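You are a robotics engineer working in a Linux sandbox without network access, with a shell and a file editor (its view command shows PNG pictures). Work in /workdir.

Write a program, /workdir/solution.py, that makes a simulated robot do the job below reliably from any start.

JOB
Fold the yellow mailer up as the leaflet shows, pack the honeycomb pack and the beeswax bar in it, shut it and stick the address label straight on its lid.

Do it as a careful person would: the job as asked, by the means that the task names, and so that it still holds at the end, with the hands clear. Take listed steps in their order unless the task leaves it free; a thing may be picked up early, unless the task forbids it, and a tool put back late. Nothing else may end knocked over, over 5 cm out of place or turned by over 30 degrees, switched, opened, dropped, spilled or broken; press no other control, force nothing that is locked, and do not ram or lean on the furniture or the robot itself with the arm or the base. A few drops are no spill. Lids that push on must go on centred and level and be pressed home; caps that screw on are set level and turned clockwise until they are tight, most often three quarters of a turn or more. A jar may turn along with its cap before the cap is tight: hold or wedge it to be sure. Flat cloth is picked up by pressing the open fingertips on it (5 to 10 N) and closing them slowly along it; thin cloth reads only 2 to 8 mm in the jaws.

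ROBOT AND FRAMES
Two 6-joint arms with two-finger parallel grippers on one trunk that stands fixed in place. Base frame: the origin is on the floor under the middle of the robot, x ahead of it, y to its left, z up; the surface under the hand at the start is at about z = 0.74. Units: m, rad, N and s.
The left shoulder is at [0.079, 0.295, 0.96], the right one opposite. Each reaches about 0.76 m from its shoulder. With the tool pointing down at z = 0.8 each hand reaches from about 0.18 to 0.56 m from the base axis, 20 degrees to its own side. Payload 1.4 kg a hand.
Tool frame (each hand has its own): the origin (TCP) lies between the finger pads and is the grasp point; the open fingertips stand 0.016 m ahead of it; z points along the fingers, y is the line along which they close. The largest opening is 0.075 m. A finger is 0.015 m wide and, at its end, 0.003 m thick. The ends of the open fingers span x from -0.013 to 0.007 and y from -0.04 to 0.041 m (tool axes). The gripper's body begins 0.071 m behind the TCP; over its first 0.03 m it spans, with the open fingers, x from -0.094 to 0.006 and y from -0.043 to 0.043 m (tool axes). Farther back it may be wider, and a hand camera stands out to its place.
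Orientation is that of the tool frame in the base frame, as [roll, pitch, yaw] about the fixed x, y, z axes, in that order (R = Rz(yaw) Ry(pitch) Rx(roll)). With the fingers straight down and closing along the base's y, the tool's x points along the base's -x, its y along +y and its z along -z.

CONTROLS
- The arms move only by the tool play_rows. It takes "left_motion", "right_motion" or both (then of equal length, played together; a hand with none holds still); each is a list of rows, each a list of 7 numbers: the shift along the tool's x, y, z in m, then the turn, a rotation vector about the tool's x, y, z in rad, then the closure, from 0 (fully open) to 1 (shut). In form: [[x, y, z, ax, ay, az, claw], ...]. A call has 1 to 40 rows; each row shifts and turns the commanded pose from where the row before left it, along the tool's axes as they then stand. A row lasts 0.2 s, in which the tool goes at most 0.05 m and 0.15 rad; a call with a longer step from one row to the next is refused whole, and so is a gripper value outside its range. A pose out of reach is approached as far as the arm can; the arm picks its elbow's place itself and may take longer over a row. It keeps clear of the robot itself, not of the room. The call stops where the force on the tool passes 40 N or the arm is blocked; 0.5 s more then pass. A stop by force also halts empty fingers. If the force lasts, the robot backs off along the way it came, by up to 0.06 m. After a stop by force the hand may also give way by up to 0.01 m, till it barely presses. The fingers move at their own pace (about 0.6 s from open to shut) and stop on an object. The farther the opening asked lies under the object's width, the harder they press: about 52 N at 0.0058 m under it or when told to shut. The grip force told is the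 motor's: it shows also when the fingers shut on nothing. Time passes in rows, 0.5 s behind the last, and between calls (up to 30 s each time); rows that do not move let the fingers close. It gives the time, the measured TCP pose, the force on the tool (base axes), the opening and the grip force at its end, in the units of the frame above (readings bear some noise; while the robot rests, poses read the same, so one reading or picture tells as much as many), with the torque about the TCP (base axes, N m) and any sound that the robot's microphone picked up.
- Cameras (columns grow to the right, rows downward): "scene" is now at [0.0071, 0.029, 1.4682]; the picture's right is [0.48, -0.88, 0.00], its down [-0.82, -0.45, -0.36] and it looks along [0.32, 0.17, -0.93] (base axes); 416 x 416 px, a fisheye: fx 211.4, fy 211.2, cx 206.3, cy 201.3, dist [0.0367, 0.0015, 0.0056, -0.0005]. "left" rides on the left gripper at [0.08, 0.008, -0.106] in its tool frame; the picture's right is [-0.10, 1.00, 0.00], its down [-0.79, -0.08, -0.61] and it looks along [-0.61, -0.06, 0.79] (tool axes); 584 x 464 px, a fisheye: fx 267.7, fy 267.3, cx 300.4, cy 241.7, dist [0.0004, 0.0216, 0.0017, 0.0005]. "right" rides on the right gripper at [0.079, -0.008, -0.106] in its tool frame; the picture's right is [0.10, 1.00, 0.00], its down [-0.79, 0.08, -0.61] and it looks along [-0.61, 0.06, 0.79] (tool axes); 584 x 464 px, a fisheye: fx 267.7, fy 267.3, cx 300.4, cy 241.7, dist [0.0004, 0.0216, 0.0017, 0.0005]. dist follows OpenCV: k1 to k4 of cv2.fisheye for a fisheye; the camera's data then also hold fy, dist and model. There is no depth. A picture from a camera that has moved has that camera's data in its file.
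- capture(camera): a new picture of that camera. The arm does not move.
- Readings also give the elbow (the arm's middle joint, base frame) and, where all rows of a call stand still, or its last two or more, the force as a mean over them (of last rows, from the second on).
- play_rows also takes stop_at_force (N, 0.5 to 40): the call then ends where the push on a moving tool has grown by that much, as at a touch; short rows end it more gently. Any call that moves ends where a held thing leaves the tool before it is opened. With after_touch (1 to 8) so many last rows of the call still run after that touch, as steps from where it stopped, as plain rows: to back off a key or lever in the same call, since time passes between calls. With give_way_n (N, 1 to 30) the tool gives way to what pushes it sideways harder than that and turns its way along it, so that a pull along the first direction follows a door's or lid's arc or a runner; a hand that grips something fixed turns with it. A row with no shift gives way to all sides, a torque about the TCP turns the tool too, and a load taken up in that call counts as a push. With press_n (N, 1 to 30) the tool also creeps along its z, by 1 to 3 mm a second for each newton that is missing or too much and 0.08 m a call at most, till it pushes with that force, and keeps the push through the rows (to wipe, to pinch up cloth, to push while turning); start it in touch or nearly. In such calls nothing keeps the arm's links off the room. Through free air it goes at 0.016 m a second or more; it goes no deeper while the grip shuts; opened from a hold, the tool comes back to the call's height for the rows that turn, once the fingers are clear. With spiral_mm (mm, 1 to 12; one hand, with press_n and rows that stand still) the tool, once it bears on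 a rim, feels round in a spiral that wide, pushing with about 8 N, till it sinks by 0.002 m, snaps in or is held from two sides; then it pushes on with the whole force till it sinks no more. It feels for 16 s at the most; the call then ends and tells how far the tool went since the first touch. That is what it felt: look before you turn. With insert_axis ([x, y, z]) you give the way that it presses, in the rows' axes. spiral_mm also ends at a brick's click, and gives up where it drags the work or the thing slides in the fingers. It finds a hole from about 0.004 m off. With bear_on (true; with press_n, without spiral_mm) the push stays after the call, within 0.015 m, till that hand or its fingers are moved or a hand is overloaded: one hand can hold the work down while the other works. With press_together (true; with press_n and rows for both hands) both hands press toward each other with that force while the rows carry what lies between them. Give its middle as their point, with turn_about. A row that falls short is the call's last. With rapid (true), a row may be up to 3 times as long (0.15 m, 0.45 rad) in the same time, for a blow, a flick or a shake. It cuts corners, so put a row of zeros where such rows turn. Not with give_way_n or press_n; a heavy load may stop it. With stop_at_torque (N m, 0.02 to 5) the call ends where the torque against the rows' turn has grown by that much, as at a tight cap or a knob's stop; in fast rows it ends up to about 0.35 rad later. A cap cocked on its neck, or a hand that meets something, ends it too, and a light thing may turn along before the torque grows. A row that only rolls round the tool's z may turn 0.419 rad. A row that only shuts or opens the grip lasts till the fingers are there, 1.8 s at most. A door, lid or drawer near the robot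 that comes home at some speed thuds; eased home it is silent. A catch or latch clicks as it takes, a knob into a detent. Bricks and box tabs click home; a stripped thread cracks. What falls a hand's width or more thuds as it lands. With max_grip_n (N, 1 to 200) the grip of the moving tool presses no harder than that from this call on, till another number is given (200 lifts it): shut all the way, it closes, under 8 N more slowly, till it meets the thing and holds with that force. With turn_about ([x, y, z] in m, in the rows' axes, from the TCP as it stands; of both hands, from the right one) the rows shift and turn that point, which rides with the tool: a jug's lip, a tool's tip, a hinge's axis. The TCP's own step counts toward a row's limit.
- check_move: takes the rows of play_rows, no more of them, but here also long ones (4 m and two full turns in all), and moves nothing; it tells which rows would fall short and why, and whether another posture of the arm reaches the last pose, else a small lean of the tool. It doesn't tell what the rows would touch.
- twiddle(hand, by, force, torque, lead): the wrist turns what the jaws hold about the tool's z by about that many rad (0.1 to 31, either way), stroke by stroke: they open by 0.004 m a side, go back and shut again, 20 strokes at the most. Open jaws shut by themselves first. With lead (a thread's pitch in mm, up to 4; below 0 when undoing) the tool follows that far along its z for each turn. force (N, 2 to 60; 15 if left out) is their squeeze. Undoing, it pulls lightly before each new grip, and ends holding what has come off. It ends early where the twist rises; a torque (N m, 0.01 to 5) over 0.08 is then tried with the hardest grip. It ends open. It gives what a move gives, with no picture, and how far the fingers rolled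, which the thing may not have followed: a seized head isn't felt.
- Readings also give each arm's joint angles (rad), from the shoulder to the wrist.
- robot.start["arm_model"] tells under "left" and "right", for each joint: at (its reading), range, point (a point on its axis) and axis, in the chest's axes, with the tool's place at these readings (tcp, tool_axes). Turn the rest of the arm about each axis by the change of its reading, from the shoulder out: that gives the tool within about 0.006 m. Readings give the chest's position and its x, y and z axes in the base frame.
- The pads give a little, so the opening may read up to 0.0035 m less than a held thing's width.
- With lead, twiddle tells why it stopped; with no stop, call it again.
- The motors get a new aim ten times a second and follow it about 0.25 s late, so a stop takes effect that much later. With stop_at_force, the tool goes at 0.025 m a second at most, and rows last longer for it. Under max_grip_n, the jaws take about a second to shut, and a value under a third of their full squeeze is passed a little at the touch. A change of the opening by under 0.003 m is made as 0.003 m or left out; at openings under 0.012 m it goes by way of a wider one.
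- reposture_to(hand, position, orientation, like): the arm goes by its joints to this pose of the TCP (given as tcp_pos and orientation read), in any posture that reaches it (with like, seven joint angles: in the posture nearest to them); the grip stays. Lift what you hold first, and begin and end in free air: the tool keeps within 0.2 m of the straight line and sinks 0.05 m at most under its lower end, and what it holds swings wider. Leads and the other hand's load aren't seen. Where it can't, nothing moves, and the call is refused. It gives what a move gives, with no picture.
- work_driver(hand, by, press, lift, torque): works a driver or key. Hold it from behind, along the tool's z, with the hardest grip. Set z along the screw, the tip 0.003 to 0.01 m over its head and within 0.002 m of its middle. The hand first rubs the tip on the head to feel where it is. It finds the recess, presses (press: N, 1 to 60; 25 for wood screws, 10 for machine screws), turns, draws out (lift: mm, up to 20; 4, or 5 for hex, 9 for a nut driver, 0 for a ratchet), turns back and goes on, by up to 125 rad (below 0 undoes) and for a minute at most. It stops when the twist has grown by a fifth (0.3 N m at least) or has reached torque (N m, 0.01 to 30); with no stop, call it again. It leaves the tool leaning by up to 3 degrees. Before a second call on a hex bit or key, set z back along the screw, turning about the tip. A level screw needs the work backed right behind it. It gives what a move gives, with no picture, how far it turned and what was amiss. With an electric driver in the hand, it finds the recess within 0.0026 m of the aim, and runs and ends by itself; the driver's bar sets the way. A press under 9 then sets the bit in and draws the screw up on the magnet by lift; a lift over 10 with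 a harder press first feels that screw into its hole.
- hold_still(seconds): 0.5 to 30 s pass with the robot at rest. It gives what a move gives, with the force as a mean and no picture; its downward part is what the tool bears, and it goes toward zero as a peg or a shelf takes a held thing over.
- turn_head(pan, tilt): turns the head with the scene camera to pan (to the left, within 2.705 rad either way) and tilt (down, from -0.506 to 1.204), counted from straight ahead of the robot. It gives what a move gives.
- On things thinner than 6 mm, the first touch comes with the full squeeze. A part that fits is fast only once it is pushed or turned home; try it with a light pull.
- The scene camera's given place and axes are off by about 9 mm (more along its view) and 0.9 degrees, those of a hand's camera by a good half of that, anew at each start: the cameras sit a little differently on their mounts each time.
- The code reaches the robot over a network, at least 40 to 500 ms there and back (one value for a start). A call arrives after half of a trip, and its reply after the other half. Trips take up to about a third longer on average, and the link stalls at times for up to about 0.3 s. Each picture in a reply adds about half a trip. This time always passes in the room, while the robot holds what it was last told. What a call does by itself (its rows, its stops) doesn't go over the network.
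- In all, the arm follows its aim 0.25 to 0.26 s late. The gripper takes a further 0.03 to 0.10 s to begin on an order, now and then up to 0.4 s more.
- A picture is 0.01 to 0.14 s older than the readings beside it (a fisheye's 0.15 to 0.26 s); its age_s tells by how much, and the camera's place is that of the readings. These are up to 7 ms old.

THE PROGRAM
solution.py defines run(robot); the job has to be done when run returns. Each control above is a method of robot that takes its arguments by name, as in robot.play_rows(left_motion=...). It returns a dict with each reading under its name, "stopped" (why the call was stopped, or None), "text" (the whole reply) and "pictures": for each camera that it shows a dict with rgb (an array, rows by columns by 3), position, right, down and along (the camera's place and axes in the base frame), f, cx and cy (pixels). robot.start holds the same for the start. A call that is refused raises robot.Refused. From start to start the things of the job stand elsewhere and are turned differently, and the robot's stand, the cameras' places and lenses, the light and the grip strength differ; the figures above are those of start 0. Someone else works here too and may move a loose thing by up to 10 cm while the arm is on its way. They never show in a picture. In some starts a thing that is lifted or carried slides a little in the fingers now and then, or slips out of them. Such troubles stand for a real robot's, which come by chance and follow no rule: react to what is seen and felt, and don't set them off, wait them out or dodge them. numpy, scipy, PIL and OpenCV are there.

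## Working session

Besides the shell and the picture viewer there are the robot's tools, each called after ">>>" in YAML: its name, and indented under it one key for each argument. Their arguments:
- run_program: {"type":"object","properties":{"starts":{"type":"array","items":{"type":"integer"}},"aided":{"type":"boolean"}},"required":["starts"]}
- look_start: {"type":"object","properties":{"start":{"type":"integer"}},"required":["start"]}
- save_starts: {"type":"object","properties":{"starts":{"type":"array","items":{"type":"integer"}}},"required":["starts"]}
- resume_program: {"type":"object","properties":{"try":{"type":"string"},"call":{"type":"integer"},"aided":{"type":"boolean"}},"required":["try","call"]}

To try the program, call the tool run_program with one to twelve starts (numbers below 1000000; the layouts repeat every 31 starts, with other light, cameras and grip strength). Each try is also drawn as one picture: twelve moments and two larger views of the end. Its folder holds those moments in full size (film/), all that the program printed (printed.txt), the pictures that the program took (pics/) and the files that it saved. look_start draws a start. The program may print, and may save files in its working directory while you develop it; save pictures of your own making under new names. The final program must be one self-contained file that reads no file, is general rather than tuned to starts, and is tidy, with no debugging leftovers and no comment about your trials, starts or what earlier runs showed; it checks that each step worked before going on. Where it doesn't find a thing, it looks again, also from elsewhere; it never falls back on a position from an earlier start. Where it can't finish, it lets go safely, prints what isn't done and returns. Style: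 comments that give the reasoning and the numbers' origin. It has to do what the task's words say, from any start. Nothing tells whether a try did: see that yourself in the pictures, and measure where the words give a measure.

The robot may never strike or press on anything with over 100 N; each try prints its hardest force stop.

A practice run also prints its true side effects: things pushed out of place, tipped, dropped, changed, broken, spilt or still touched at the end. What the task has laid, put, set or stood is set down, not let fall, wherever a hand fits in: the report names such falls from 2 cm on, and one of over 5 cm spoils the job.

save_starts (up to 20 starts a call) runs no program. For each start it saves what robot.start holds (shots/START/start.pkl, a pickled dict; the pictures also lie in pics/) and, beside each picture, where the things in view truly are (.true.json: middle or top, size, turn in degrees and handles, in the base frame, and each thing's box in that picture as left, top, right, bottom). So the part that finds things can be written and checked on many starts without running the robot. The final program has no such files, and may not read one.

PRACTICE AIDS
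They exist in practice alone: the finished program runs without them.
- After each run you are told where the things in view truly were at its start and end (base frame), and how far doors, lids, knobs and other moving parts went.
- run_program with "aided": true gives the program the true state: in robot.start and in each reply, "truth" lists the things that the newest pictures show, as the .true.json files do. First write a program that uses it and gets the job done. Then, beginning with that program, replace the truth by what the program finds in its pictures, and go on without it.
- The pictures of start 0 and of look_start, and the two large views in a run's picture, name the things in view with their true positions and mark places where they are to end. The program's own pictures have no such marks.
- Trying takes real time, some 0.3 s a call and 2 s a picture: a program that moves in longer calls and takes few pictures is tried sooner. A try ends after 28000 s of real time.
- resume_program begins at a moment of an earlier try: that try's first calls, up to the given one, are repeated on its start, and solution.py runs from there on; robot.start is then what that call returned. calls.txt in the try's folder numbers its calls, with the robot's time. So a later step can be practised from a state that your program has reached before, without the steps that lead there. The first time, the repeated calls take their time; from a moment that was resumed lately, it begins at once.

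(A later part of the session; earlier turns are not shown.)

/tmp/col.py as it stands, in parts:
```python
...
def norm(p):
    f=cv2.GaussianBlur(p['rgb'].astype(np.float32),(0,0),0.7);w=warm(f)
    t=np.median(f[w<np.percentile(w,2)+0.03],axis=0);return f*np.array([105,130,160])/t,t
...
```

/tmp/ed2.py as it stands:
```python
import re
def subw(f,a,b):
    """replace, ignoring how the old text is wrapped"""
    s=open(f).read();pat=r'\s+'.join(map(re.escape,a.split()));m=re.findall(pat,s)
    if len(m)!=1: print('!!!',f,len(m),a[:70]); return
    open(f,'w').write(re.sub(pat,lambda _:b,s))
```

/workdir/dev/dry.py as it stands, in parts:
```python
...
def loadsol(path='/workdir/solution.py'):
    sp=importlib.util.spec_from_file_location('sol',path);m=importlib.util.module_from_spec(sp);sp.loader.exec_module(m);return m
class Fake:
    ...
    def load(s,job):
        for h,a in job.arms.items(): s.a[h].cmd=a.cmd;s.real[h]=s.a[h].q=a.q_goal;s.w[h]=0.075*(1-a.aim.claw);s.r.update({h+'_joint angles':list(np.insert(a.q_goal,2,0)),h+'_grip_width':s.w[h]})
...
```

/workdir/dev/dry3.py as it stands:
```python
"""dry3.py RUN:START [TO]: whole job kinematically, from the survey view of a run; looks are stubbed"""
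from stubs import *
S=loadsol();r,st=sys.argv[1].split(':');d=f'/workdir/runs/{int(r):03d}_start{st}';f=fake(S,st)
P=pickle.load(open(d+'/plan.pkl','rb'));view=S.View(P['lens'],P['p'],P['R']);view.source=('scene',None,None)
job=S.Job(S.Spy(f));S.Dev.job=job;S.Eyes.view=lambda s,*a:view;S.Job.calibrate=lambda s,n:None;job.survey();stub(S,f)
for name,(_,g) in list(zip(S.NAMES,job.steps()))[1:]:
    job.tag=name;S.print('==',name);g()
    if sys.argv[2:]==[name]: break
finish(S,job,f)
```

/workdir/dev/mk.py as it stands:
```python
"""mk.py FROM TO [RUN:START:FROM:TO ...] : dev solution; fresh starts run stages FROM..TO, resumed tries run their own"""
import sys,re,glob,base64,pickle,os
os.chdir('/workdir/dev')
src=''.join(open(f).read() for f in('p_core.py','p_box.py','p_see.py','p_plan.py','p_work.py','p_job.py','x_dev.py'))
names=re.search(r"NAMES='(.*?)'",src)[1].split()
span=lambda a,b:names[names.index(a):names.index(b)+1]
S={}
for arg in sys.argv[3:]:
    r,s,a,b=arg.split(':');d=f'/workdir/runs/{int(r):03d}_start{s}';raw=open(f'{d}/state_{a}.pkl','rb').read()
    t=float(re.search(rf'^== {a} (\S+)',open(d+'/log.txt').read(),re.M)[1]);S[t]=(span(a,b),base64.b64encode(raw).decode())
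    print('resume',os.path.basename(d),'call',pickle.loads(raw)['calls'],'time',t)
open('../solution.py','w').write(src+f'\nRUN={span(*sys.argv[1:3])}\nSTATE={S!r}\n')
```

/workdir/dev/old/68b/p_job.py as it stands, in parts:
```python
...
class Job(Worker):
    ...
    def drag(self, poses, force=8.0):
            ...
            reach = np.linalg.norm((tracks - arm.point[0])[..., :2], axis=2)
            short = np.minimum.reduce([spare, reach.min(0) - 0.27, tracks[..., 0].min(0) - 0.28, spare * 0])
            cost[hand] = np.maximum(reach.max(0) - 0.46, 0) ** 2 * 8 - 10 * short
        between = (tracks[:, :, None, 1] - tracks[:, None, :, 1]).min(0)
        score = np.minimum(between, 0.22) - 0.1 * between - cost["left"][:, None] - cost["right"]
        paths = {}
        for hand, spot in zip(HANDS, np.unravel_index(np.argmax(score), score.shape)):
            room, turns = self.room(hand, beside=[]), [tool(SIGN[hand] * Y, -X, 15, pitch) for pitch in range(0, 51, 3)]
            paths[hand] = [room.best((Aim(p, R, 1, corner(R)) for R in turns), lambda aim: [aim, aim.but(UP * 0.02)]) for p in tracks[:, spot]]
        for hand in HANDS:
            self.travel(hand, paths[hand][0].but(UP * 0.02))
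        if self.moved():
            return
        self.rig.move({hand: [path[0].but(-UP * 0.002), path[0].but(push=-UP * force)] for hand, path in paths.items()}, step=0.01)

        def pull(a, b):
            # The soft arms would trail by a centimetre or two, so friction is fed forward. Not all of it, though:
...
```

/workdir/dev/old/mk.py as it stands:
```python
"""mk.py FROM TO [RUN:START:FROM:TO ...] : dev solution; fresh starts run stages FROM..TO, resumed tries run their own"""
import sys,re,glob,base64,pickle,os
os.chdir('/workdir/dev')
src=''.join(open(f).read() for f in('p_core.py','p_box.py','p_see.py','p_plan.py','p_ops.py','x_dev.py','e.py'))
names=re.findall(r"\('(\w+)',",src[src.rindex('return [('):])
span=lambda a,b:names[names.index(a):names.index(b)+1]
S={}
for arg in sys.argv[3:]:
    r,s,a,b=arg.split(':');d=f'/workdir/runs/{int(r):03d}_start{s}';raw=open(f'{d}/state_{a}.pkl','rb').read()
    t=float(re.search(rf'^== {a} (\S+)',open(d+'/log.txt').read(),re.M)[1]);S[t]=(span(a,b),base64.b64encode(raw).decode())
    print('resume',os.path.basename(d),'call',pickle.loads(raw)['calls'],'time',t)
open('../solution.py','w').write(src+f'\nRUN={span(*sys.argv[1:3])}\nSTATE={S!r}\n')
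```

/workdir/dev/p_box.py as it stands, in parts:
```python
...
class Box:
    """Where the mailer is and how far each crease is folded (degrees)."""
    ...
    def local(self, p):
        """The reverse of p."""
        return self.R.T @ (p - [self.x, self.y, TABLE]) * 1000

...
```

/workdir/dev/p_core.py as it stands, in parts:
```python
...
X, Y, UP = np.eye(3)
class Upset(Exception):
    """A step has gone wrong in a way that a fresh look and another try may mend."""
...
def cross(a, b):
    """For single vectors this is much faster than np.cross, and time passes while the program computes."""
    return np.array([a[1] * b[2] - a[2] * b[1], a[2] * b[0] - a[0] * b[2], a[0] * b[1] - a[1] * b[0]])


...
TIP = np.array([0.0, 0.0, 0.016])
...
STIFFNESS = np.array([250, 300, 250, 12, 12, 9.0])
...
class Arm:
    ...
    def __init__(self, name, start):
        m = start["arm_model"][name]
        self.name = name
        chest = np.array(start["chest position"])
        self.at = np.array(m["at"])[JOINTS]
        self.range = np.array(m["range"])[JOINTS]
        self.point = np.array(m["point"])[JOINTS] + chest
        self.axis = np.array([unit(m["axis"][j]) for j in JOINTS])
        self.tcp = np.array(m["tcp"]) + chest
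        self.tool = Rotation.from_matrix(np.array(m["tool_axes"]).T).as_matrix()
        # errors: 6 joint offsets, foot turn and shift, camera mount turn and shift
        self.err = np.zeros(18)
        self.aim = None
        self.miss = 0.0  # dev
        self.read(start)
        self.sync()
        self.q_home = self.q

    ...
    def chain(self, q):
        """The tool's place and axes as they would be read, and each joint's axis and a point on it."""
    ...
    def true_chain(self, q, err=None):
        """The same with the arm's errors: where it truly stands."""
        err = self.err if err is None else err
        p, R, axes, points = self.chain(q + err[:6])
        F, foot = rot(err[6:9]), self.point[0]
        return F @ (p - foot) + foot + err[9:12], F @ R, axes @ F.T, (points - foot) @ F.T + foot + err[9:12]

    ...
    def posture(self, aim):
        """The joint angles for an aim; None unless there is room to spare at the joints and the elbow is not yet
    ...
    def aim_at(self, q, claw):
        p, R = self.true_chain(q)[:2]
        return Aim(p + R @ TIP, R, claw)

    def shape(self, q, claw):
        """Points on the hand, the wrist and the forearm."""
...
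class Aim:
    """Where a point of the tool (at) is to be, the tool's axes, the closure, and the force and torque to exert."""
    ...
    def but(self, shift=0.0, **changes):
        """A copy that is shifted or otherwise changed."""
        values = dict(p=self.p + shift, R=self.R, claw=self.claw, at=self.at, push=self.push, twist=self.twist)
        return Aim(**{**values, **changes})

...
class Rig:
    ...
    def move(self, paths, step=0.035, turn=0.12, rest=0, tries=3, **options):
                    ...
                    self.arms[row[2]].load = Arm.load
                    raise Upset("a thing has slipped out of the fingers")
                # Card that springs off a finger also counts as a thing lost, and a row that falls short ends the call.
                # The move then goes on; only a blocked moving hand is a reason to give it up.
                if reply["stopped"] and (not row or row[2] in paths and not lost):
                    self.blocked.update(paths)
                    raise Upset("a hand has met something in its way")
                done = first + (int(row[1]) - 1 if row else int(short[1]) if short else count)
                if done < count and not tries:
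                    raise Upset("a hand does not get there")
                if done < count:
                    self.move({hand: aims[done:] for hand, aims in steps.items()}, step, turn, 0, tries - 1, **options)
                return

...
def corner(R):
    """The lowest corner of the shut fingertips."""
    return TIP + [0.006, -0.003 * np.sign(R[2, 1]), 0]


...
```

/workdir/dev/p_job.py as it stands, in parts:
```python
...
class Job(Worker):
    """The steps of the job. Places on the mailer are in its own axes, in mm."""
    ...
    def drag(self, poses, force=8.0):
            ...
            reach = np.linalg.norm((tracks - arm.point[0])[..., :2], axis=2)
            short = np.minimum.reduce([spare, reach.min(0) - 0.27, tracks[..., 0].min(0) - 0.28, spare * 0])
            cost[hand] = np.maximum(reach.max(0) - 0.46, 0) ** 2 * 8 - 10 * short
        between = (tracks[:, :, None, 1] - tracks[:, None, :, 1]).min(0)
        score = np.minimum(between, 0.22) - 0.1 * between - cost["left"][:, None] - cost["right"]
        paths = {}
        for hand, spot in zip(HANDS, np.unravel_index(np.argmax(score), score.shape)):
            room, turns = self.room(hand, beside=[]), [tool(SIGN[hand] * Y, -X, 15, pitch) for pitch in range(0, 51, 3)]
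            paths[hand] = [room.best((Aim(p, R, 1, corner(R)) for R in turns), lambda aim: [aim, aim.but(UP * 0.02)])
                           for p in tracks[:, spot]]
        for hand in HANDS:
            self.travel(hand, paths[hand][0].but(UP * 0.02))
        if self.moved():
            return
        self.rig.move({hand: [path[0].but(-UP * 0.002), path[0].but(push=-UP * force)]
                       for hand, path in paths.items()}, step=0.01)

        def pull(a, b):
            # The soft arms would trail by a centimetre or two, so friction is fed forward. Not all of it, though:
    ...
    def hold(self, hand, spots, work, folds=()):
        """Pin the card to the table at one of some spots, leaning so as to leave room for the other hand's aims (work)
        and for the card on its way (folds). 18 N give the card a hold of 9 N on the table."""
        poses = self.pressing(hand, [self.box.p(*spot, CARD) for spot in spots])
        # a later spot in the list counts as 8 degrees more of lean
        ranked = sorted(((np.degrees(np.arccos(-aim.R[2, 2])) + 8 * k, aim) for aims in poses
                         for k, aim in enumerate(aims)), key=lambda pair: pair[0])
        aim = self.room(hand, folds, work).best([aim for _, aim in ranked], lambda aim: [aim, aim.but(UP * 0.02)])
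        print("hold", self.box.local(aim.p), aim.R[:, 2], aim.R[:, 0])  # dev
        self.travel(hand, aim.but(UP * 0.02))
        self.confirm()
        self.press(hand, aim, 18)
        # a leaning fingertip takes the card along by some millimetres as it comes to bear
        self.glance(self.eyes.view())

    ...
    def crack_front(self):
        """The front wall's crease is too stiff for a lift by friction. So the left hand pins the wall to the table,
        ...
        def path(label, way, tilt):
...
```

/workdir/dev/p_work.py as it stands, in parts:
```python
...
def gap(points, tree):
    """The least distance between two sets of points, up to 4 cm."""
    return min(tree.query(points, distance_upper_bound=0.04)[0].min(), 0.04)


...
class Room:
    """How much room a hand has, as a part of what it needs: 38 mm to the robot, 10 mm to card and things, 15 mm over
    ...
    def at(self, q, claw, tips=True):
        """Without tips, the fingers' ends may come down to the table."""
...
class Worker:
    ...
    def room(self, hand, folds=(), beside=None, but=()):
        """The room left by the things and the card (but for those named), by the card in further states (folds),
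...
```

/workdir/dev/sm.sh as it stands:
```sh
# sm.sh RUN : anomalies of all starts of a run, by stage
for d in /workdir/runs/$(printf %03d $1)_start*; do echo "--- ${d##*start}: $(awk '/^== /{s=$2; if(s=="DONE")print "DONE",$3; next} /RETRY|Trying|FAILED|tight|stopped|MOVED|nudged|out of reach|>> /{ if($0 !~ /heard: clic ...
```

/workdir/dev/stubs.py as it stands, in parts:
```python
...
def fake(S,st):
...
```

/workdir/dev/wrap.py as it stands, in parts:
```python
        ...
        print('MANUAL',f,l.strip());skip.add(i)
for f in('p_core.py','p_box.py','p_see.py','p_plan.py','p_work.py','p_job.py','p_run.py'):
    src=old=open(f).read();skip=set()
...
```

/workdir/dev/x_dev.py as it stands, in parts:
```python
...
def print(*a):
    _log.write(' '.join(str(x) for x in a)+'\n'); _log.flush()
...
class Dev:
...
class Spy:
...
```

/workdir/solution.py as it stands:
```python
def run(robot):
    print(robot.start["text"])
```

>>> resume_program:
  try: "069_start1000"
  call: 167

```text
start 1000: the program ran to its end; ended at 401 s after 0 calls; force stops 0; side effects: hp mailer front is still touched; picture: runs/070_start1000/film.png
truly, at the start (base frame, m): yellow mailer middle [0.394, 0.112, 0.741], turned 117.0 degrees; honeycomb pack middle [0.553, 0.401, 0.753], turned 6.0 degrees; yellow mailer inside top [0.39, 0.11, 0.743], turned 117.0 degrees; beeswax bar middle [0.4, 0.381, 0.75], turned -61.0 degrees; address label middle [0.326, -0.195, 0.815], turned -73.0 degrees; yellow mailer lid middle [0.238, 0.034, 0.741], turned to -0.0 degrees (shut 90.0, open 0.0); yellow mailer left lid wing middle [0.285, -0.064, 0.741], turned to 0.0 degrees (shut 90.0, open 0.0); yellow mailer back wall middle [0.315, 0.073, 0.741], turned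 to -0.0 degrees (shut 90.0, open 0.0); yellow mailer left back ear middle [0.37, -0.035, 0.741], turned to 0.0 degrees (shut 90.0, open 0.0); yellow mailer tuck flap middle [0.164, -0.003, 0.741], turned to -0.0 degrees (shut 90.0, open 0.0); label feeder middle [0.367, -0.182, 0.777], turned -73.0 degrees; yellow mailer right lid wing middle [0.188, 0.13, 0.741], turned to 0.0 degrees (shut 90.0, open 0.0); yellow mailer left outer wall middle [0.451, -0.002, 0.741], turned to -0.0 degrees (shut 90.0, open 0.0); yellow mailer right back ear middle [0.262, 0.181, 0.741], turned to 0.0 degrees (shut 90.0, open 0.0); yellow mailer left wall top middle [0.465, -0.031, 0.741], turned to 0.0 degrees (shut 90.0, open 0.0); yellow mailer left inner wall middle [0.48, -0.059, 0.741], turned to 0.0 degrees (shut 90.0, open 0.0)
truly, at the end (base frame, m): yellow mailer middle [0.388, 0.123, 0.741], turned -89.0 degrees; honeycomb pack middle [0.427, 0.492, 0.753], turned 28.0 degrees; yellow mailer inside top [0.392, 0.123, 0.743], turned -89.0 degrees; beeswax bar middle [0.353, 0.579, 0.75], turned 43.0 degrees; address label middle [0.326, -0.195, 0.815], turned -73.0 degrees; yellow mailer front wall middle [0.3, 0.122, 0.741], turned to 0.0 degrees (shut 90.0, open 0.0); yellow mailer left front ear middle [0.299, 0.243, 0.742], turned to 0.2 degrees (shut 90.0, open 0.0); yellow mailer left outer wall middle [0.386, 0.251, 0.742], turned to 0.1 degrees (shut 90.0, open 0.0); yellow mailer right front ear middle [0.303, 0.001, 0.742], turned to 0.1 degrees (shut 90.0, open 0.0); yellow mailer left wall top middle [0.385, 0.283, 0.742], turned to -0.1 degrees (shut 90.0, open 0.0); yellow mailer right outer wall middle [0.39, -0.004, 0.742], turned to 0.1 degrees (shut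 90.0, open 0.0); yellow mailer back wall middle [0.476, 0.125, 0.742], turned to -0.0 degrees (shut 90.0, open 0.0); yellow mailer left inner wall middle [0.385, 0.315, 0.742], turned to 0.1 degrees (shut 90.0, open 0.0); yellow mailer right wall top middle [0.39, -0.037, 0.742], turned to 0.2 degrees (shut 90.0, open 0.0); yellow mailer left back ear middle [0.473, 0.246, 0.742], turned to 0.3 degrees (shut 90.0, open 0.0); yellow mailer right back ear middle [0.476, 0.03, 0.768], turned to 90.1 degrees (shut 90.0, open 0.0)
truly, parts that move: yellow mailer lid turns from 90 (shut) to 0 (open) degrees: -0 at the start, -0 to -0 on the way, -0 at the end; yellow mailer left lid wing turns from 90 (shut) to 0 (open) degrees: 0 at the start, 0 to 0.3 on the way, 0.3 at the end; yellow mailer back wall turns from 90 (shut) to 0 (open) degrees: -0 at the start, -0 to -0 on the way, -0 at the end; yellow mailer left back ear turns from 90 (shut) to 0 (open) degrees: 0 at the start, 0 to 0.3 on the way, 0.3 at the end; yellow mailer tuck flap turns from 90 (shut) to 0 (open) degrees: -0 at the start, -0 to 0.3 on the way, 0.3 at the end; yellow mailer right lid wing turns from 90 (shut) to 0 (open) degrees: 0 at the start, 0 to 0.4 on the way, 0.2 at the end; yellow mailer left outer wall turns from 90 (shut) to 0 (open) degrees: -0 at the start, -0 to 0.1 on the way, 0.1 at the end; yellow mailer right back ear turns from 90 (shut) to 0 (open) degrees: 0 at the start, 0 to 152.2 on the way, 90.1 at the end
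time: 400.9
left_tcp_pos: [0.3057, 0.1458, 0.7513]
left_orientation: [-2.936, 0.231, -2.747]
left_wrist_force: [-1.4, 1.9, 25.9]
left_torque: [-0.18, -0.09, 0.04]
left_grip_width: 0.0
left_finger_force: 33.3
left_joint angles: [0.469, 0.365, 0.0, 2.475, -0.003, 1.609, 0.834]
left_elbow: [0.162, 0.248, 1.207]
left hand out of reach, approached as far as the arm can: row 6 (row 6: the arm would meet the robot's body; short by 0.006 m and 0.017 rad)
right_tcp_pos: [0.2155, -0.5219, 0.9834]
right_orientation: [-3.091, -0.04, 2.489]
right_wrist_force: [1.7, -1.5, 1.2]
right_torque: [-0.02, 0.01, 0.02]
right_grip_width: 0.0
right_finger_force: 43.0
right_joint angles: [-0.887, 0.18, 0.0, 1.625, 1.365, 1.63, -0.234]
right_elbow: [0.1022, -0.3519, 1.22]
left joints allow a turn about the tool's z of: [0.0, -1.222]
chest position: [-0.0003, -0.0001, 0.96]
chest axes: [[1.0, 0.0, 0.0003], [0.0, 1.0, 0.0001], [-0.0003, -0.0001, 1.0]]
head pan, tilt: [0.0, 1.203]
```

```bash
cd /workdir/dev; python3 final.py >/dev/null; python3 mk.py find label; cat > t_self.py <<'E'
from stubs import *
S=loadsol();f=fake(S,8);job=S.Job(S.Spy(f));a=job.arms['left']
q=np.array([0.469,0.365,2.475,-0.003,1.609,0.834])
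P=a.shape(q,1);p,R,ax,pts=a.chain(q)
print(np.round(pts*1000));print(np.round(R,2));print(np.degrees(a.range))
low=P[(P[:,2]<0.89)&(np.abs(P[:,1])<0.43)];print('ahead',low[low[:,0].argmin()], S.gap(P,cKDTree(S.TRUNK)))
for z in np.arange(0.80,1.1,0.02):
    k=P[(P[:,2]>z)&(P[:,2]<z+0.02)]
    if len(k): print(round(z,2),np.round(k[k[:,0].argmin()]*1000))
print(np.linalg.norm(pts[3]-pts[1]))
E
python3 t_self.py; grep -h "out of reach\|would meet" ../runs/06[0-8]*/log.txt | grep -v "^out of" | sed -E 's/.*\[/[/; s/row [0-9]+//g; s/short by.*//' | sort | uniq -c | sort -rn | head; grep -H "would meet" ../runs/06[0-8]*/log.txt | cut -c1-40 | uniq -c
```

```text
[[  60.  300.  919.]
 [  78.  291.  960.]
 [ 162.  249. 1207.]
 [ 278.  190.  990.]
 [ 331.  163.  932.]
 [ 308.  176.  886.]]
[[-0.9 -0.3  0.3]
 [-0.4  0.9 -0.1]
 [-0.2 -0.2 -0.9]]
[[-148.  173.]
 [ -88.  118.]
 [   2.  175.]
 [ -88.   88.]
 [   2.  178.]
 [-118.  118.]]
ahead [0.2 0.1 0.9] 0.03366739636997741
0.8 [263. 192. 819.]
0.82 [176. 142. 839.]
0.84 [171. 144. 854.]
0.86 [181. 117. 860.]
0.88 [265. 168. 895.]
0.9 [258. 166. 912.]
0.92 [256. 174. 928.]
0.94 [250. 161. 960.]
0.96 [236. 168. 972.]
0.98 [231. 171. 992.]
1.0 [ 233.  192. 1019.]
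1.02 [ 224.  197. 1039.]
1.04 [ 215.  201. 1059.]
1.06 [ 206.  206. 1078.]
1.08 [ 197.  210. 1098.]
1.1 [ 188.  215. 1118.]
0.22630780193317568
    107 ["left hand out of reach, approached as far as the arm can:  (: the arm would meet the robot's body; 
     10 ["right hand out of reach, approached as far as the arm can:  (: the arm would meet the robot's body; 
      6 ['right hand out of reach, approached as far as the arm can:  (: the arm would meet the other arm; 
      6 ['left hand out of reach, approached as far as the arm can:  (: the arm would meet the other arm; 
      1 ['left hand out of reach, approached as far as the arm can:  (: joint 4 at its end (1 is at the shoulder); 
      1 ["left hand out of reach, approached as far as the arm can:  (: the arm can't take that pose from this posture; 
     10 ../runs/062_start13/log.txt:stopped: Non
    106 ../runs/063_start15/log.txt:stopped: Non
     10 ../runs/063_start20/log.txt:stopped: Non
      2 ../runs/063_start29/log.txt:stopped: Non
      1 ../runs/065_start58/log.txt:stopped: Non
```

```bash
cd /workdir/dev; cat > t_self.py <<'E'
from stubs import *
import re
S=loadsol();f=fake(S,8);job=S.Job(S.Spy(f));a=job.arms['left']
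def ahead(a,q,c=1):
    P=a.shape(q,c);low=P[(P[:,2]<0.89)&(np.abs(P[:,1])<0.43)];return np.round(low[low[:,0].argmin()]*1000)
q=np.array([0.469,0.365,2.475,-0.003,1.609,0.834]);p,R,ax,pts=a.chain(q)
for F in(0,18,26): print(F,ahead(a,q+np.cross(ax,p+R@S.TIP-pts)@[0,0,-F]/S.STIFFNESS))
for r,st in((62,13),(63,15),(63,20),(63,29),(65,58)):
    d=f'/workdir/runs/{r:03d}_start{st}';D=pickle.load(open(d+'/rec.pkl','rb'));job=S.Job(S.Spy(fake(S,st)));o=[]
    for h,a in job.arms.items():
        v=[]
        for k,x in enumerate(D['rec']):
            a.err=np.zeros(18);P=a.shape(x['q'][h],1-x['w'][h]/0.075);low=P[(P[:,2]<0.89)&(np.abs(P[:,1])<0.43)]
            if len(low): v.append((low[:,0].min(),k))
        m,k=min(v);x=D['rec'][k];n=ahead(a,x['q'][h],1-x['w'][h]/0.075);a.err=D['err'][h];o.append((h,x['tag'],n,ahead(a,x['q'][h],1-x['w'][h]/0.075)))
    print(r,st,o)
E
python3 t_self.py;  grep -h -B2 "would meet the robot" ../runs/065_start58/log.txt ../runs/063_start29/log.txt | cut -c1-220; grep -h "tight" ../runs/06[5-8]*/log.txt | sort | uniq -c | sort -rn | head -5; for d in ../runs/06[5-8]*; do awk '/^== /{s=$2} /^tight/{print s,$2,$3}' $d/log.txt; done | awk '{k=$1" "$2; n[k]++; if(!(k in m)||$3<m[k])m[k]=$3} END{for(k in n)print k,n[k],m[k]}'
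```

```text
0 [171. 144. 854.]
18 [158. 154. 854.]
26 [152. 159. 854.]
62 13 [('left', 'front', array([174.,   3., 876.]), array([176.,   7., 867.])), ('right', 'find', array([189., -99., 879.]), array([ 187., -101.,  878.]))]
63 15 [('left', 'pack', array([156., 330., 868.]), array([159., 332., 866.])), ('right', 'lr', array([ 217., -160.,  839.]), array([ 216., -170.,  838.]))]
63 20 [('left', 'pack', array([172., 420., 852.]), array([163., 426., 850.])), ('right', 'bring', array([157., -74., 830.]), array([151., -82., 827.]))]
63 29 [('left', 'front', array([176.,  83., 831.]), array([178.,  98., 828.])), ('right', 'find', array([178.,  45., 884.]), array([177.,  37., 882.]))]
65 58 [('left', 'front', array([172.,  92., 855.]), array([174.,  99., 853.])), ('right', 'label', array([ 183., -123.,  887.]), array([ 181., -113.,  888.]))]
hold [-15.  -81.    2.6] [ 0.3 -0.1 -0.9] [-0.9 -0.4 -0.2]
97 touch l:[-13.8 -82.2  -0.2] lag[ 1.2 -1.2  1.2] F[-1.6 -2.5  7.6] w0.0 g45
stopped: None ["left hand out of reach, approached as far as the arm can: row 6 (row 6: the arm would meet the robot's body; short by 0.004 m and 0.017 rad)"]
     45 tight left 0.3
     10 tight left 0.31
      9 tight left 0.6
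      7 tight left 0.68
      5 tight left 0.71
front travel 1 left
label right 3 0.17
front left 8 0.25
pack travel 7 left
bring left 9 0.3
turn right 1 0.43
pack left 78 0.3
rfe left 46 0.58
```

```bash
cd /workdir/dev; python3 - <<'E'
import sys; sys.path.insert(0,'/tmp')
from ed2 import subw as sub
f='p_core.py'
sub(f,'''def row(self, aim): """The row that takes the commanded pose to an aim. To push, the soft joints are sent beyond it."""''',
'''def order(self, q, aim):
        """The pose to command for an aim that has these joint angles. To push, the soft joints are sent beyond it."""
        axes, points = self.true_chain(q)[2:]
        torques = np.cross(axes, aim.p - points) @ aim.push + axes @ aim.twist
        return self.chain(q + torques / STIFFNESS)[:2]

    def row(self, aim):
        """The row that takes the commanded pose to an aim."""''')
sub(f,'''axes, points = self.true_chain(self.q_goal)[2:] torques = np.cross(axes, aim.p - points) @ aim.push + axes @ aim.twist
p, R = self.chain(self.q_goal + torques / STIFFNESS)[:2] p0, R0 = self.cmd''','''(p, R), (p0, R0) = self.order(self.q_goal, aim), self.cmd''')
E
grep -n "class Room" -A42 p_work.py; grep -n "room.at\|\.at(q" p_*.py
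```

```text
27:class Room:
28-    """How much room a hand has, as a part of what it needs: 38 mm to the robot, 10 mm to card and things, 15 mm over
29-    the table."""
30-
31-    def __init__(self, arm, hard, soft):
32-        self.arm = arm
33-        self.hard, self.soft = cKDTree(np.vstack([TRUNK] + hard)), cKDTree(np.vstack([TRUNK] + soft))
34-
35-    def at(self, q, claw, tips=True):
36-        """Without tips, the fingers' ends may come down to the table."""
37-        points = self.arm.shape(q, claw)
38-        low = points[:, 2] if tips else points[np.linalg.norm(points - self.arm.aim_at(q, claw).p, axis=1) > 0.06, 2]
39-        # the robot itself keeps its hands 20 mm off its trunk's edge, and stops short of an aim that lies nearer
40-        ahead = points[(points[:, 2] < 0.89) & (np.abs(points[:, 1]) < 0.43), 0].min(initial=1) - 0.163
41-        return min(gap(points, self.hard) / 0.038, gap(points, self.soft) / 0.01,
42-                   (low.min() - TABLE) / 0.015, ahead / 0.012)
43-
44-    def best(self, choices, aims=lambda choice: choice, least=-1.0):
45-        """The first of the choices whose aims are all in reach and have room, else the one that has most."""
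46-        best = (least, None)
47-        for choice in choices:
48-            room = 1.0
49-            for aim in aims(choice):
50-                q = self.arm.posture(aim)
51-                room = min(room, least if q is None else self.at(q, aim.claw, False))
52-                if room <= best[0]:
53-                    break
54-            if room > best[0]:
55-                best = (room, choice)
56-            if room >= 1:
57-                break
58-        if best[0] < 0.8: print("tight", self.arm.name, round(best[0], 2))  # dev
59-        if best[1] is None:
60-            raise Upset(f"the {self.arm.name} hand does not reach there")
61-        return best[1]
62-
63-
64-class Worker:
65-    """What all steps need: moving through free air, pressing, pinching, and knowing where things are."""
66-
67-    def __init__(self, robot):
68-        self.rig = Rig(robot)
69-        self.arms = self.rig.arms
p_work.py:51:                room = min(room, least if q is None else self.at(q, aim.claw, False))
p_work.py:98:        enough = min(1, room.at(first, start.claw) * 0.9, room.at(last, goal.claw) * 0.9)
p_work.py:110:                known[id(a), id(b)] = min(room.at(q, start.claw if a is first else goal.claw) for q in postures)
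p_work.py:337:            if q is not None and aim.p[2] > TABLE + 0.07 and room.at(q, 1) >= 1:
```

```bash
cd /workdir/dev; python3 - <<'E'
import sys; sys.path.insert(0,'/tmp')
from ed2 import subw as sub
f='p_work.py'
sub(f,'''def at(self, q, claw, tips=True): """Without tips, the fingers' ends may come down to the table."""
points = self.arm.shape(q, claw)
low = points[:, 2] if tips else points[np.linalg.norm(points - self.arm.aim_at(q, claw).p, axis=1) > 0.06, 2]
# the robot itself keeps its hands 20 mm off its trunk's edge, and stops short of an aim that lies nearer
ahead = points[(points[:, 2] < 0.89) & (np.abs(points[:, 1]) < 0.43), 0].min(initial=1) - 0.163
''','''def at(self, q, claw, aim=None):
        """At an aim, unlike on the way to it, the fingers' ends may come down to the table."""
        points, pose = self.arm.shape(q, claw), self.arm.aim_at(q, claw)
        low = points[np.linalg.norm(points - pose.p, axis=1) > 0.06, 2] if aim else points[:, 2]
        # The robot stops short of an order that takes a hand too near its trunk's edge. It goes by the pose as
        # ordered, which for a hard push lies 20 mm beyond the true one.
        p, R = self.arm.order(q, aim or pose)
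        ordered = (points - pose.p) @ pose.R @ R.T + p + R @ TIP
        ahead = ordered[(ordered[:, 2] < 0.89) & (np.abs(ordered[:, 1]) < 0.43), 0].min(initial=1) - self.arm.limit''')
sub(f,'''self.at(q, aim.claw, False))''','''self.at(q, aim.claw, aim))''')
f='p_core.py'
sub(f,'''self.err = np.zeros(18) self.aim = None''','''self.err = np.zeros(18)
        # how far ahead the hand has to stay at the height of the trunk's edge: the robot keeps 20 mm off that
        self.limit = 0.16
        self.aim = None''')
sub(f,'''if done < count and not tries: raise Upset("a hand does not get there")''','''if done < count and not tries:
                    # the same choice of pose would fail again, so later choices keep farther off the trunk
                    for hand in paths:
                        self.arms[hand].limit += 0.008
                    raise Upset("a hand does not get there")''')
f='p_job.py'
sub(f,'''aim = self.room(hand, folds, work).best([aim for _, aim in ranked], lambda aim: [aim, aim.but(UP * 0.02)])''',
'''aim = self.room(hand, folds, work).best([aim for _, aim in ranked],
                                                lambda aim: [aim.but(push=-UP * 24), aim.but(UP * 0.02)])''')
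sub(f,'''paths[hand] = [room.best((Aim(p, R, 1, corner(R)) for R in turns), lambda aim: [aim, aim.but(UP * 0.02)]) for p in tracks[:, spot]]''',
'''paths[hand] = [room.best((Aim(p, R, 1, corner(R)) for R in turns),
                                     lambda aim: [aim.but(push=-UP * force), aim.but(UP * 0.02)])
                           for p in tracks[:, spot]]''')
E
sed -n 35,47p p_work.py; python3 mk.py find label; cat > t_pin.py <<'E'
from stubs import *
S=loadsol();f=fake(S,8);job=S.Job(S.Spy(f));S.Dev.job=job
class Stop(Exception): pass
def travel(hand,aim): raise Stop(aim)
job.travel=travel
best=S.Room.best;last=[]
def spy(s,choices,aims=lambda c:c,least=-1.0):
    c=best(s,choices,aims,least);o=[]
    for aim in aims(c):
        q=s.arm.posture(aim);P=s.arm.shape(q,1);o.append((round(s.at(q,1,aim),2),round(S.gap(P,s.hard)/0.038,2),round(S.gap(P,s.soft)/0.01,2)))
    last[:]=o;return c
S.Room.best=spy
for x in(0.375,0.385,0.4,0.42):
    for y in(-0.1,-0.03,0.05,0.125,0.16):
        job.box=S.Box(x,y,-90).at(x,y,-90,**{'right back ear':90});t=time.time()
        try: job.crack_front()
        except Stop as e: a=e.args[0];print(x,y,np.round(job.box.local(a.p)[:2]),np.round(a.R[:,2],2),np.round(a.R[:,0],2),np.array(last).tolist(),round(time.time()-t,1))
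E
python3 t_pin.py
```

```text
    def at(self, q, claw, aim=None):
        """At an aim, unlike on the way to it, the fingers' ends may come down to the table."""
        points, pose = self.arm.shape(q, claw), self.arm.aim_at(q, claw)
        low = points[np.linalg.norm(points - pose.p, axis=1) > 0.06, 2] if aim else points[:, 2]
        # The robot stops short of an order that takes a hand too near its trunk's edge. It goes by the pose as
        # ordered, which for a hard push lies 20 mm beyond the true one.
        p, R = self.arm.order(q, aim or pose)
        ordered = (points - pose.p) @ pose.R @ R.T + p + R @ TIP
        ahead = ordered[(ordered[:, 2] < 0.89) & (np.abs(ordered[:, 1]) < 0.43), 0].min(initial=1) - self.arm.limit
        return min(gap(points, self.hard) / 0.038, gap(points, self.soft) / 0.01,
                   (low.min() - TABLE) / 0.015, ahead / 0.012)

    def best(self, choices, aims=lambda choice: choice, least=-1.0):
0.375 -0.1 [-15. -81.] [ 0.1 -0.6 -0.8] [-0.6  0.7 -0.5] [[1.05, 1.05, 1.84], [1.05, 1.05, 3.13]] 1.0
0.375 -0.03 [-15. -81.] [ 0.1 -0.6 -0.8] [-0.6  0.7 -0.5] [[1.05, 1.05, 1.84], [1.05, 1.05, 3.12]] 0.9
0.375 0.05 [-15. -81.] [ 0.1 -0.6 -0.8] [-0.6  0.7 -0.5] [[1.05, 1.05, 1.84], [1.05, 1.05, 3.12]] 0.8
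0.375 0.125 [-15. -81.] [ 0.1 -0.7 -0.7] [-0.1  0.7 -0.7] [[1.05, 1.05, 2.3], [1.05, 1.05, 3.21]] 1.3
0.375 0.16 [-15. -81.] [ 0.1 -0.7 -0.7] [-0.1  0.7 -0.7] [[1.05, 1.05, 2.3], [1.05, 1.05, 3.21]] 1.7
0.385 -0.1 [-15. -81.] [ 0.1 -0.6 -0.8] [-0.6  0.7 -0.5] [[1.05, 1.05, 1.84], [1.05, 1.05, 3.12]] 0.9
0.385 -0.03 [-15. -81.] [ 0.1 -0.6 -0.8] [-0.6  0.7 -0.5] [[1.05, 1.05, 1.84], [1.05, 1.05, 3.12]] 1.3
0.385 0.05 [-15. -81.] [ 0.1 -0.6 -0.8] [-0.6  0.7 -0.5] [[1.05, 1.05, 1.84], [1.05, 1.05, 3.12]] 1.4
0.385 0.125 [-15. -81.] [ 0.1 -0.7 -0.7] [-0.1  0.7 -0.7] [[1.05, 1.05, 2.3], [1.05, 1.05, 3.21]] 2.2
0.385 0.16 [-15. -81.] [ 0.1 -0.7 -0.7] [-0.1  0.7 -0.7] [[1.05, 1.05, 2.3], [1.02, 1.02, 3.21]] 2.1
0.4 -0.1 [-15. -81.] [ 0.2 -0.5 -0.8] [-0.8  0.5 -0.5] [[1.05, 1.05, 1.62], [1.05, 1.05, 2.94]] 1.3
0.4 -0.03 [-15. -81.] [ 0.2 -0.5 -0.8] [-0.8  0.5 -0.5] [[1.05, 1.05, 1.62], [1.05, 1.05, 2.94]] 1.4
0.4 0.05 [-15. -81.] [ 0.2 -0.5 -0.8] [-0.8  0.5 -0.5] [[1.05, 1.05, 1.62], [1.05, 1.05, 2.94]] 1.3
0.4 0.125 [-15. -81.] [ 0.1 -0.7 -0.8] [ 0.7  0.6 -0.4] [[1.05, 1.05, 1.96], [1.05, 1.05, 3.1]] 1.7
0.4 0.16 [-15. -81.] [ 0.1 -0.7 -0.8] [ 0.7  0.6 -0.4] [[1.05, 1.05, 1.96], [1.05, 1.05, 3.1]] 1.3
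0.42 -0.1 [-15. -81.] [ 0.3 -0.1 -0.9] [-0.9 -0.4 -0.2] [[1.05, 1.05, 1.28], [1.05, 1.05, 2.62]] 0.7
0.42 -0.03 [-15. -81.] [ 0.3 -0.1 -0.9] [-0.9 -0.4 -0.2] [[1.05, 1.05, 1.28], [1.05, 1.05, 2.62]] 0.7
0.42 0.05 [-15. -81.] [ 0.3 -0.1 -0.9] [-0.9 -0.4 -0.2] [[1.05, 1.05, 1.28], [1.05, 1.05, 2.62]] 0.6
0.42 0.125 [-15. -81.] [ 0.3 -0.1 -0.9] [-0.9 -0.4 -0.2] [[1.05, 1.05, 1.28], [1.05, 1.05, 2.62]] 0.5
0.42 0.16 [-15. -81.] [ 0.3 -0.1 -0.9] [-0.9 -0.4 -0.2] [[1.05, 1.05, 1.28], [1.05, 1.05, 2.62]] 0.6
```

```bash
cd /workdir/dev; for d in ../runs/06[4-8]*; do awk '/^== /{s=$2} s=="front"&&/^hold \[-15/{h=$0} s=="front"&&/ tipped /{f=$0; sub(/.*front=/,"",f); m=$0; if(!sub(/.*M\(/,"(",m))m=""; sub(/\).*/,")",m); sub(/hold \[-15\.? +-81\.? +2.6\]/,"",h); print h, "front",f+0,m}' $d/log.txt; done | sed -E 's/ +/ /g' | sort | awk '{k=$0; sub(/ front.*/,"",k); v=$0; sub(/.* front /,"",v); a[k]=a[k]" "v} END{for(k in a)print k":"a[k]}'
```

```text
 [ 0.1 -0.5 -0.8] [-0.5 0.7 -0.5]: 41 (-0,-19,1) 41 (0,-19,0) 41 (0,-19,1) 41 (1,-19,0)
 [ 0.3 -0.1 -0.9] [-0.9 -0.4 -0.2]: 39 (-0,-17,1) 39 (1,-18,0) 39 (1,-18,0) 39 (1,-18,1) 40 (-0,-18,1) 40 (-0,-18,1) 40 (-0,-18,1) 40 (-1,-18,0) 40 (-1,-18,0) 40 (-1,-18,1) 40 (-1,-19,0) 40 (-1,-19,1) 40 (0,-18,0) 40 (0,-18,0) 40 (0,-19,1) 40 (0,-19,1) 40 (0,-19,1) 40 (1,-18,0) 40 (1,-19,1) 41 (-0,-18,1) 41 (-0,-18,1) 41 (-0,-20,1) 41 (-0,-20,1) 41 (0,-19,0) 41 (0,-19,0) 41 (0,-19,0) 41 (0,-20,1) 41 (1,-18,0) 41 (1,-18,1) 41 (1,-19,0) 41 (1,-19,1) 42 (-0,-19,0) 42 (-1,-19,1) 42 (-1,-20,1) 42 (-1,-20,1) 42 (0,-19,1) 42 (0,-20,1) 42 (1,-18,0) 42 (1,-20,1) 78 (1,1,0)
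 [ 0.2 -0.5 -0.8] [-0.7 0.5 -0.5]: 39 (0,-18,1) 40 (-0,-18,-0) 40 (1,-18,1) 40 (1,-19,1) 41 (-0,-18,1) 41 (-1,-19,0) 41 (0,-19,1) 41 (0,-20,1) 42 (-0,-19,1)
 [ 0.4 -0.2 -0.9] [-0.5 -0.9 -0. ]: 40 (-0,-18,-0) 41 (-0,-19,1)
 [ 0.4 -0. -0.9] [-0.7 -0.7 -0.3]: 40 (-0,-18,0) 40 (-0,-19,0) 40 (0,-19,1) 42 (-0,-20,1)
 [ 0.1 -0.6 -0.8] [ 0.6 0.6 -0.4]: 39 (0,-17,0) 40 (1,-18,1)
```

```bash
cd /workdir/dev; sed -i 's/self.limit = 0.16$/self.limit = 0.156/' p_core.py; python3 mk.py find label; python3 t_pin.py | cut -c1-75; for d in ../runs/06[4-8]*; do awk '/^== /{s=$2} /^hold /{h=$0; sub(/hold \[[^]]*\] *\[/,"",h); sub(/\].*/,"",h); n=split(h,v," "); print s,v[n]}' $d/log.txt; done | sort | uniq -c | tr '\n' ';'
```

```text
0.375 -0.1 [-15. -81.] [ 0.1 -0.6 -0.8] [-0.6  0.7 -0.5] [[1.05, 1.05, 1.84
0.375 -0.03 [-15. -81.] [ 0.1 -0.6 -0.8] [-0.6  0.7 -0.5] [[1.05, 1.05, 1.8
0.375 0.05 [-15. -81.] [ 0.1 -0.6 -0.8] [-0.6  0.7 -0.5] [[1.05, 1.05, 1.84
0.375 0.125 [-15. -81.] [ 0.1 -0.7 -0.7] [-0.1  0.7 -0.7] [[1.05, 1.05, 2.3
0.375 0.16 [-15. -81.] [ 0.1 -0.7 -0.7] [-0.1  0.7 -0.7] [[1.05, 1.05, 2.3]
0.385 -0.1 [-15. -81.] [ 0.1 -0.6 -0.8] [-0.6  0.7 -0.5] [[1.05, 1.05, 1.84
0.385 -0.03 [-15. -81.] [ 0.1 -0.6 -0.8] [-0.6  0.7 -0.5] [[1.05, 1.05, 1.8
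0.385 0.05 [-15. -81.] [ 0.1 -0.6 -0.8] [-0.6  0.7 -0.5] [[1.05, 1.05, 1.84
0.385 0.125 [-15. -81.] [ 0.1 -0.7 -0.7] [-0.1  0.7 -0.7] [[1.05, 1.05, 2.3
0.385 0.16 [-15. -81.] [ 0.1 -0.7 -0.8] [ 0.7  0.6 -0.4] [[1.05, 1.05, 1.96
0.4 -0.1 [-15. -81.] [ 0.4 -0.  -0.9] [-0.7 -0.7 -0.2] [[1.05, 1.05, 1.3], 
0.4 -0.03 [-15. -81.] [ 0.2 -0.5 -0.8] [-0.8  0.5 -0.5] [[1.05, 1.05, 1.62]
0.4 0.05 [-15. -81.] [ 0.2 -0.5 -0.8] [-0.8  0.5 -0.5] [[1.05, 1.05, 1.62],
0.4 0.125 [-15. -81.] [ 0.1 -0.7 -0.8] [ 0.7  0.6 -0.4] [[1.05, 1.05, 1.96]
0.4 0.16 [-15. -81.] [ 0.1 -0.7 -0.8] [ 0.7  0.6 -0.4] [[1.05, 1.05, 1.96],
0.42 -0.1 [-15. -81.] [ 0.3 -0.1 -0.9] [-0.9 -0.4 -0.2] [[1.05, 1.05, 1.28]
0.42 -0.03 [-15. -81.] [ 0.3 -0.1 -0.9] [-0.9 -0.4 -0.2] [[1.05, 1.05, 1.28
0.42 0.05 [-15. -81.] [ 0.3 -0.1 -0.9] [-0.9 -0.4 -0.2] [[1.05, 1.05, 1.28]
0.42 0.125 [-15. -81.] [ 0.3 -0.1 -0.9] [-0.9 -0.4 -0.2] [[1.05, 1.05, 1.28
0.42 0.16 [-15. -81.] [ 0.3 -0.1 -0.9] [-0.9 -0.4 -0.2] [[1.05, 1.05, 1.28]
     32 front -0.6;     35 front -0.8;     46 front -0.9;     11 front -1.;     13 lbe -0.8;     47 lbe -0.9;     60 lfe -0.6;     64 lr -1.;     60 rbe -1.;     37 rfe -0.6;     23 rfe -0.8;     74 rr -0.9;
```

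View /workdir/runs/069_start1010/film.png

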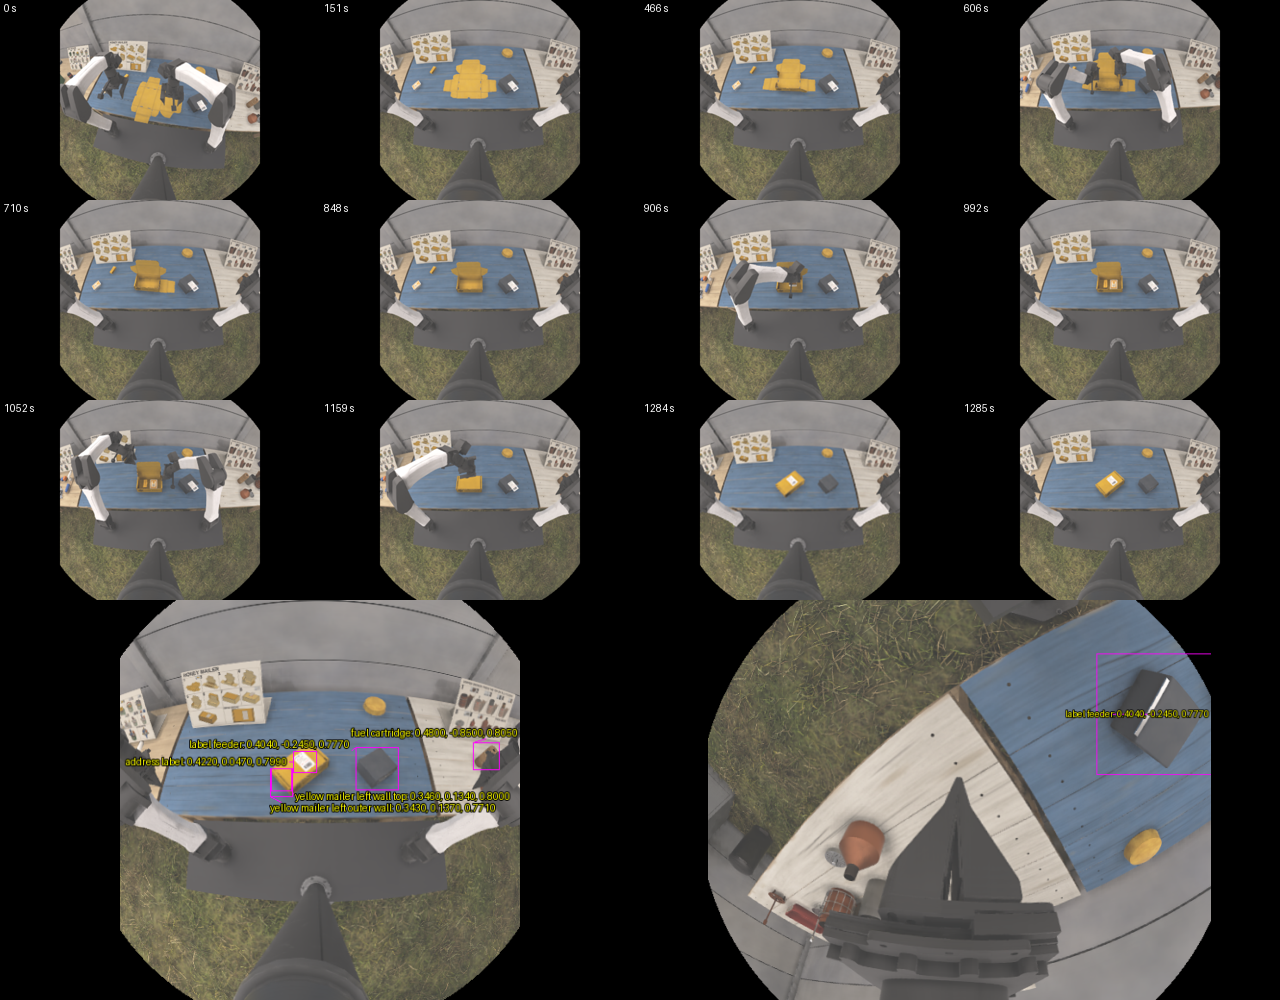

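```bash
cd /workdir/dev; python3 wrap.py w; python3 mk.py find label; for r in 68:128 67:32 63:15; do python3 dry3.py $r 2>&1 | cut -c1-700; done; python3 final.py
```

```text
time 947 calls 365
hands/trunk :100/100 bring:100/100 rbe:38/100 front:42/37 lfe:43/100 lbe:43/100 rfe:37/100 lr:48/73 rr:41/37 seat:100/37 pack:100/64 wings:80/100 tuck:100/59 close:34/100 turn:100/45 label:28/56
stations [((0.39), (-0.06)), ((0.38), (0.005)), ((0.39), np.; == bring; == rbe; == front; == lfe; == lbe; == rfe; tight left 0.71; == lr; == rr; == seat; == pack; tight left 0.3; tight left 0.7; tight left 0.7; tight left 0.7; grip (0, -1); grip (40, -1); tight left 0.3; tight left 0.64; grip (0, 1); grip (40, -1); == wings; == tuck; == close; == turn; == label; 
time 933 calls 354
hands/trunk :100/100 bring:100/100 rbe:41/100 front:39/44 lfe:43/100 lbe:43/100 rfe:37/100 lr:37/82 rr:26/57 seat:100/47 pack:100/58 wings:80/100 tuck:100/100 close:34/100 turn:100/59 label:28/56
stations [((0.4), (-0.01)), ((0.4), (0.105)), ((0.39), np.fl; == bring; == rbe; == front; tight left 0.36; tight travel left 0.36 0.38; == lfe; == lbe; == rfe; tight left 0.64; == lr; == rr; == seat; == pack; grip (40, 1); tight travel left 0.47 0.9; tight left 0.3; tight left 0.3; tight left 0.3; grip (0, -1); grip (40, -1); == wings; == tuck; tight left 0.65; == close; == turn; == label; 
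time 980 calls 372
hands/trunk :100/100 bring:100/87 rbe:49/100 front:37/43 lfe:43/100 lbe:58/100 rfe:37/100 lr:51/81 rr:45/57 seat:100/47 pack:100/65 wings:80/100 tuck:100/59 close:34/100 turn:100/45 label:28/53
stations [((0.4), (-0.075)), ((0.4), (-0.005)), ((0.39), np.; == bring; grip (0, 1); grip (0, 1); == rbe; == front; == lfe; == lbe; == rfe; tight left 0.76; == lr; == rr; == seat; == pack; grip (40, -1); grip (40, -1); == wings; == tuck; == close; == turn; == label; 
unused {'run': 2256, 'numpy': 10, '_': 2264}
undefined set()
self.* unset set()
2268 lines; over {110: 173, 120: 0, 130: 0, 140: 0, 150: 0}
```

```bash
cd /workdir/dev; mkdir -p old/71; cp p_*.py x_dev.py ../solution.py old/71/; tail -15 ../solution.py
```

```text
        raise Unfinished("the label could not be taken")


def run(robot):
    job = Job(robot)
    steps = job.steps()
    for k, (_, step) in enumerate(steps):
        try:
            step()
        except Exception as trouble:
            # whatever has gone wrong, the hands must not be left holding or pushing anything
            print(f"Stopped: {trouble}. Not done: {'; '.join(name for name, _ in steps[k:])}.")
            job.give_up()
            return
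    print("The mailer is folded, packed, shut and labelled.")
```

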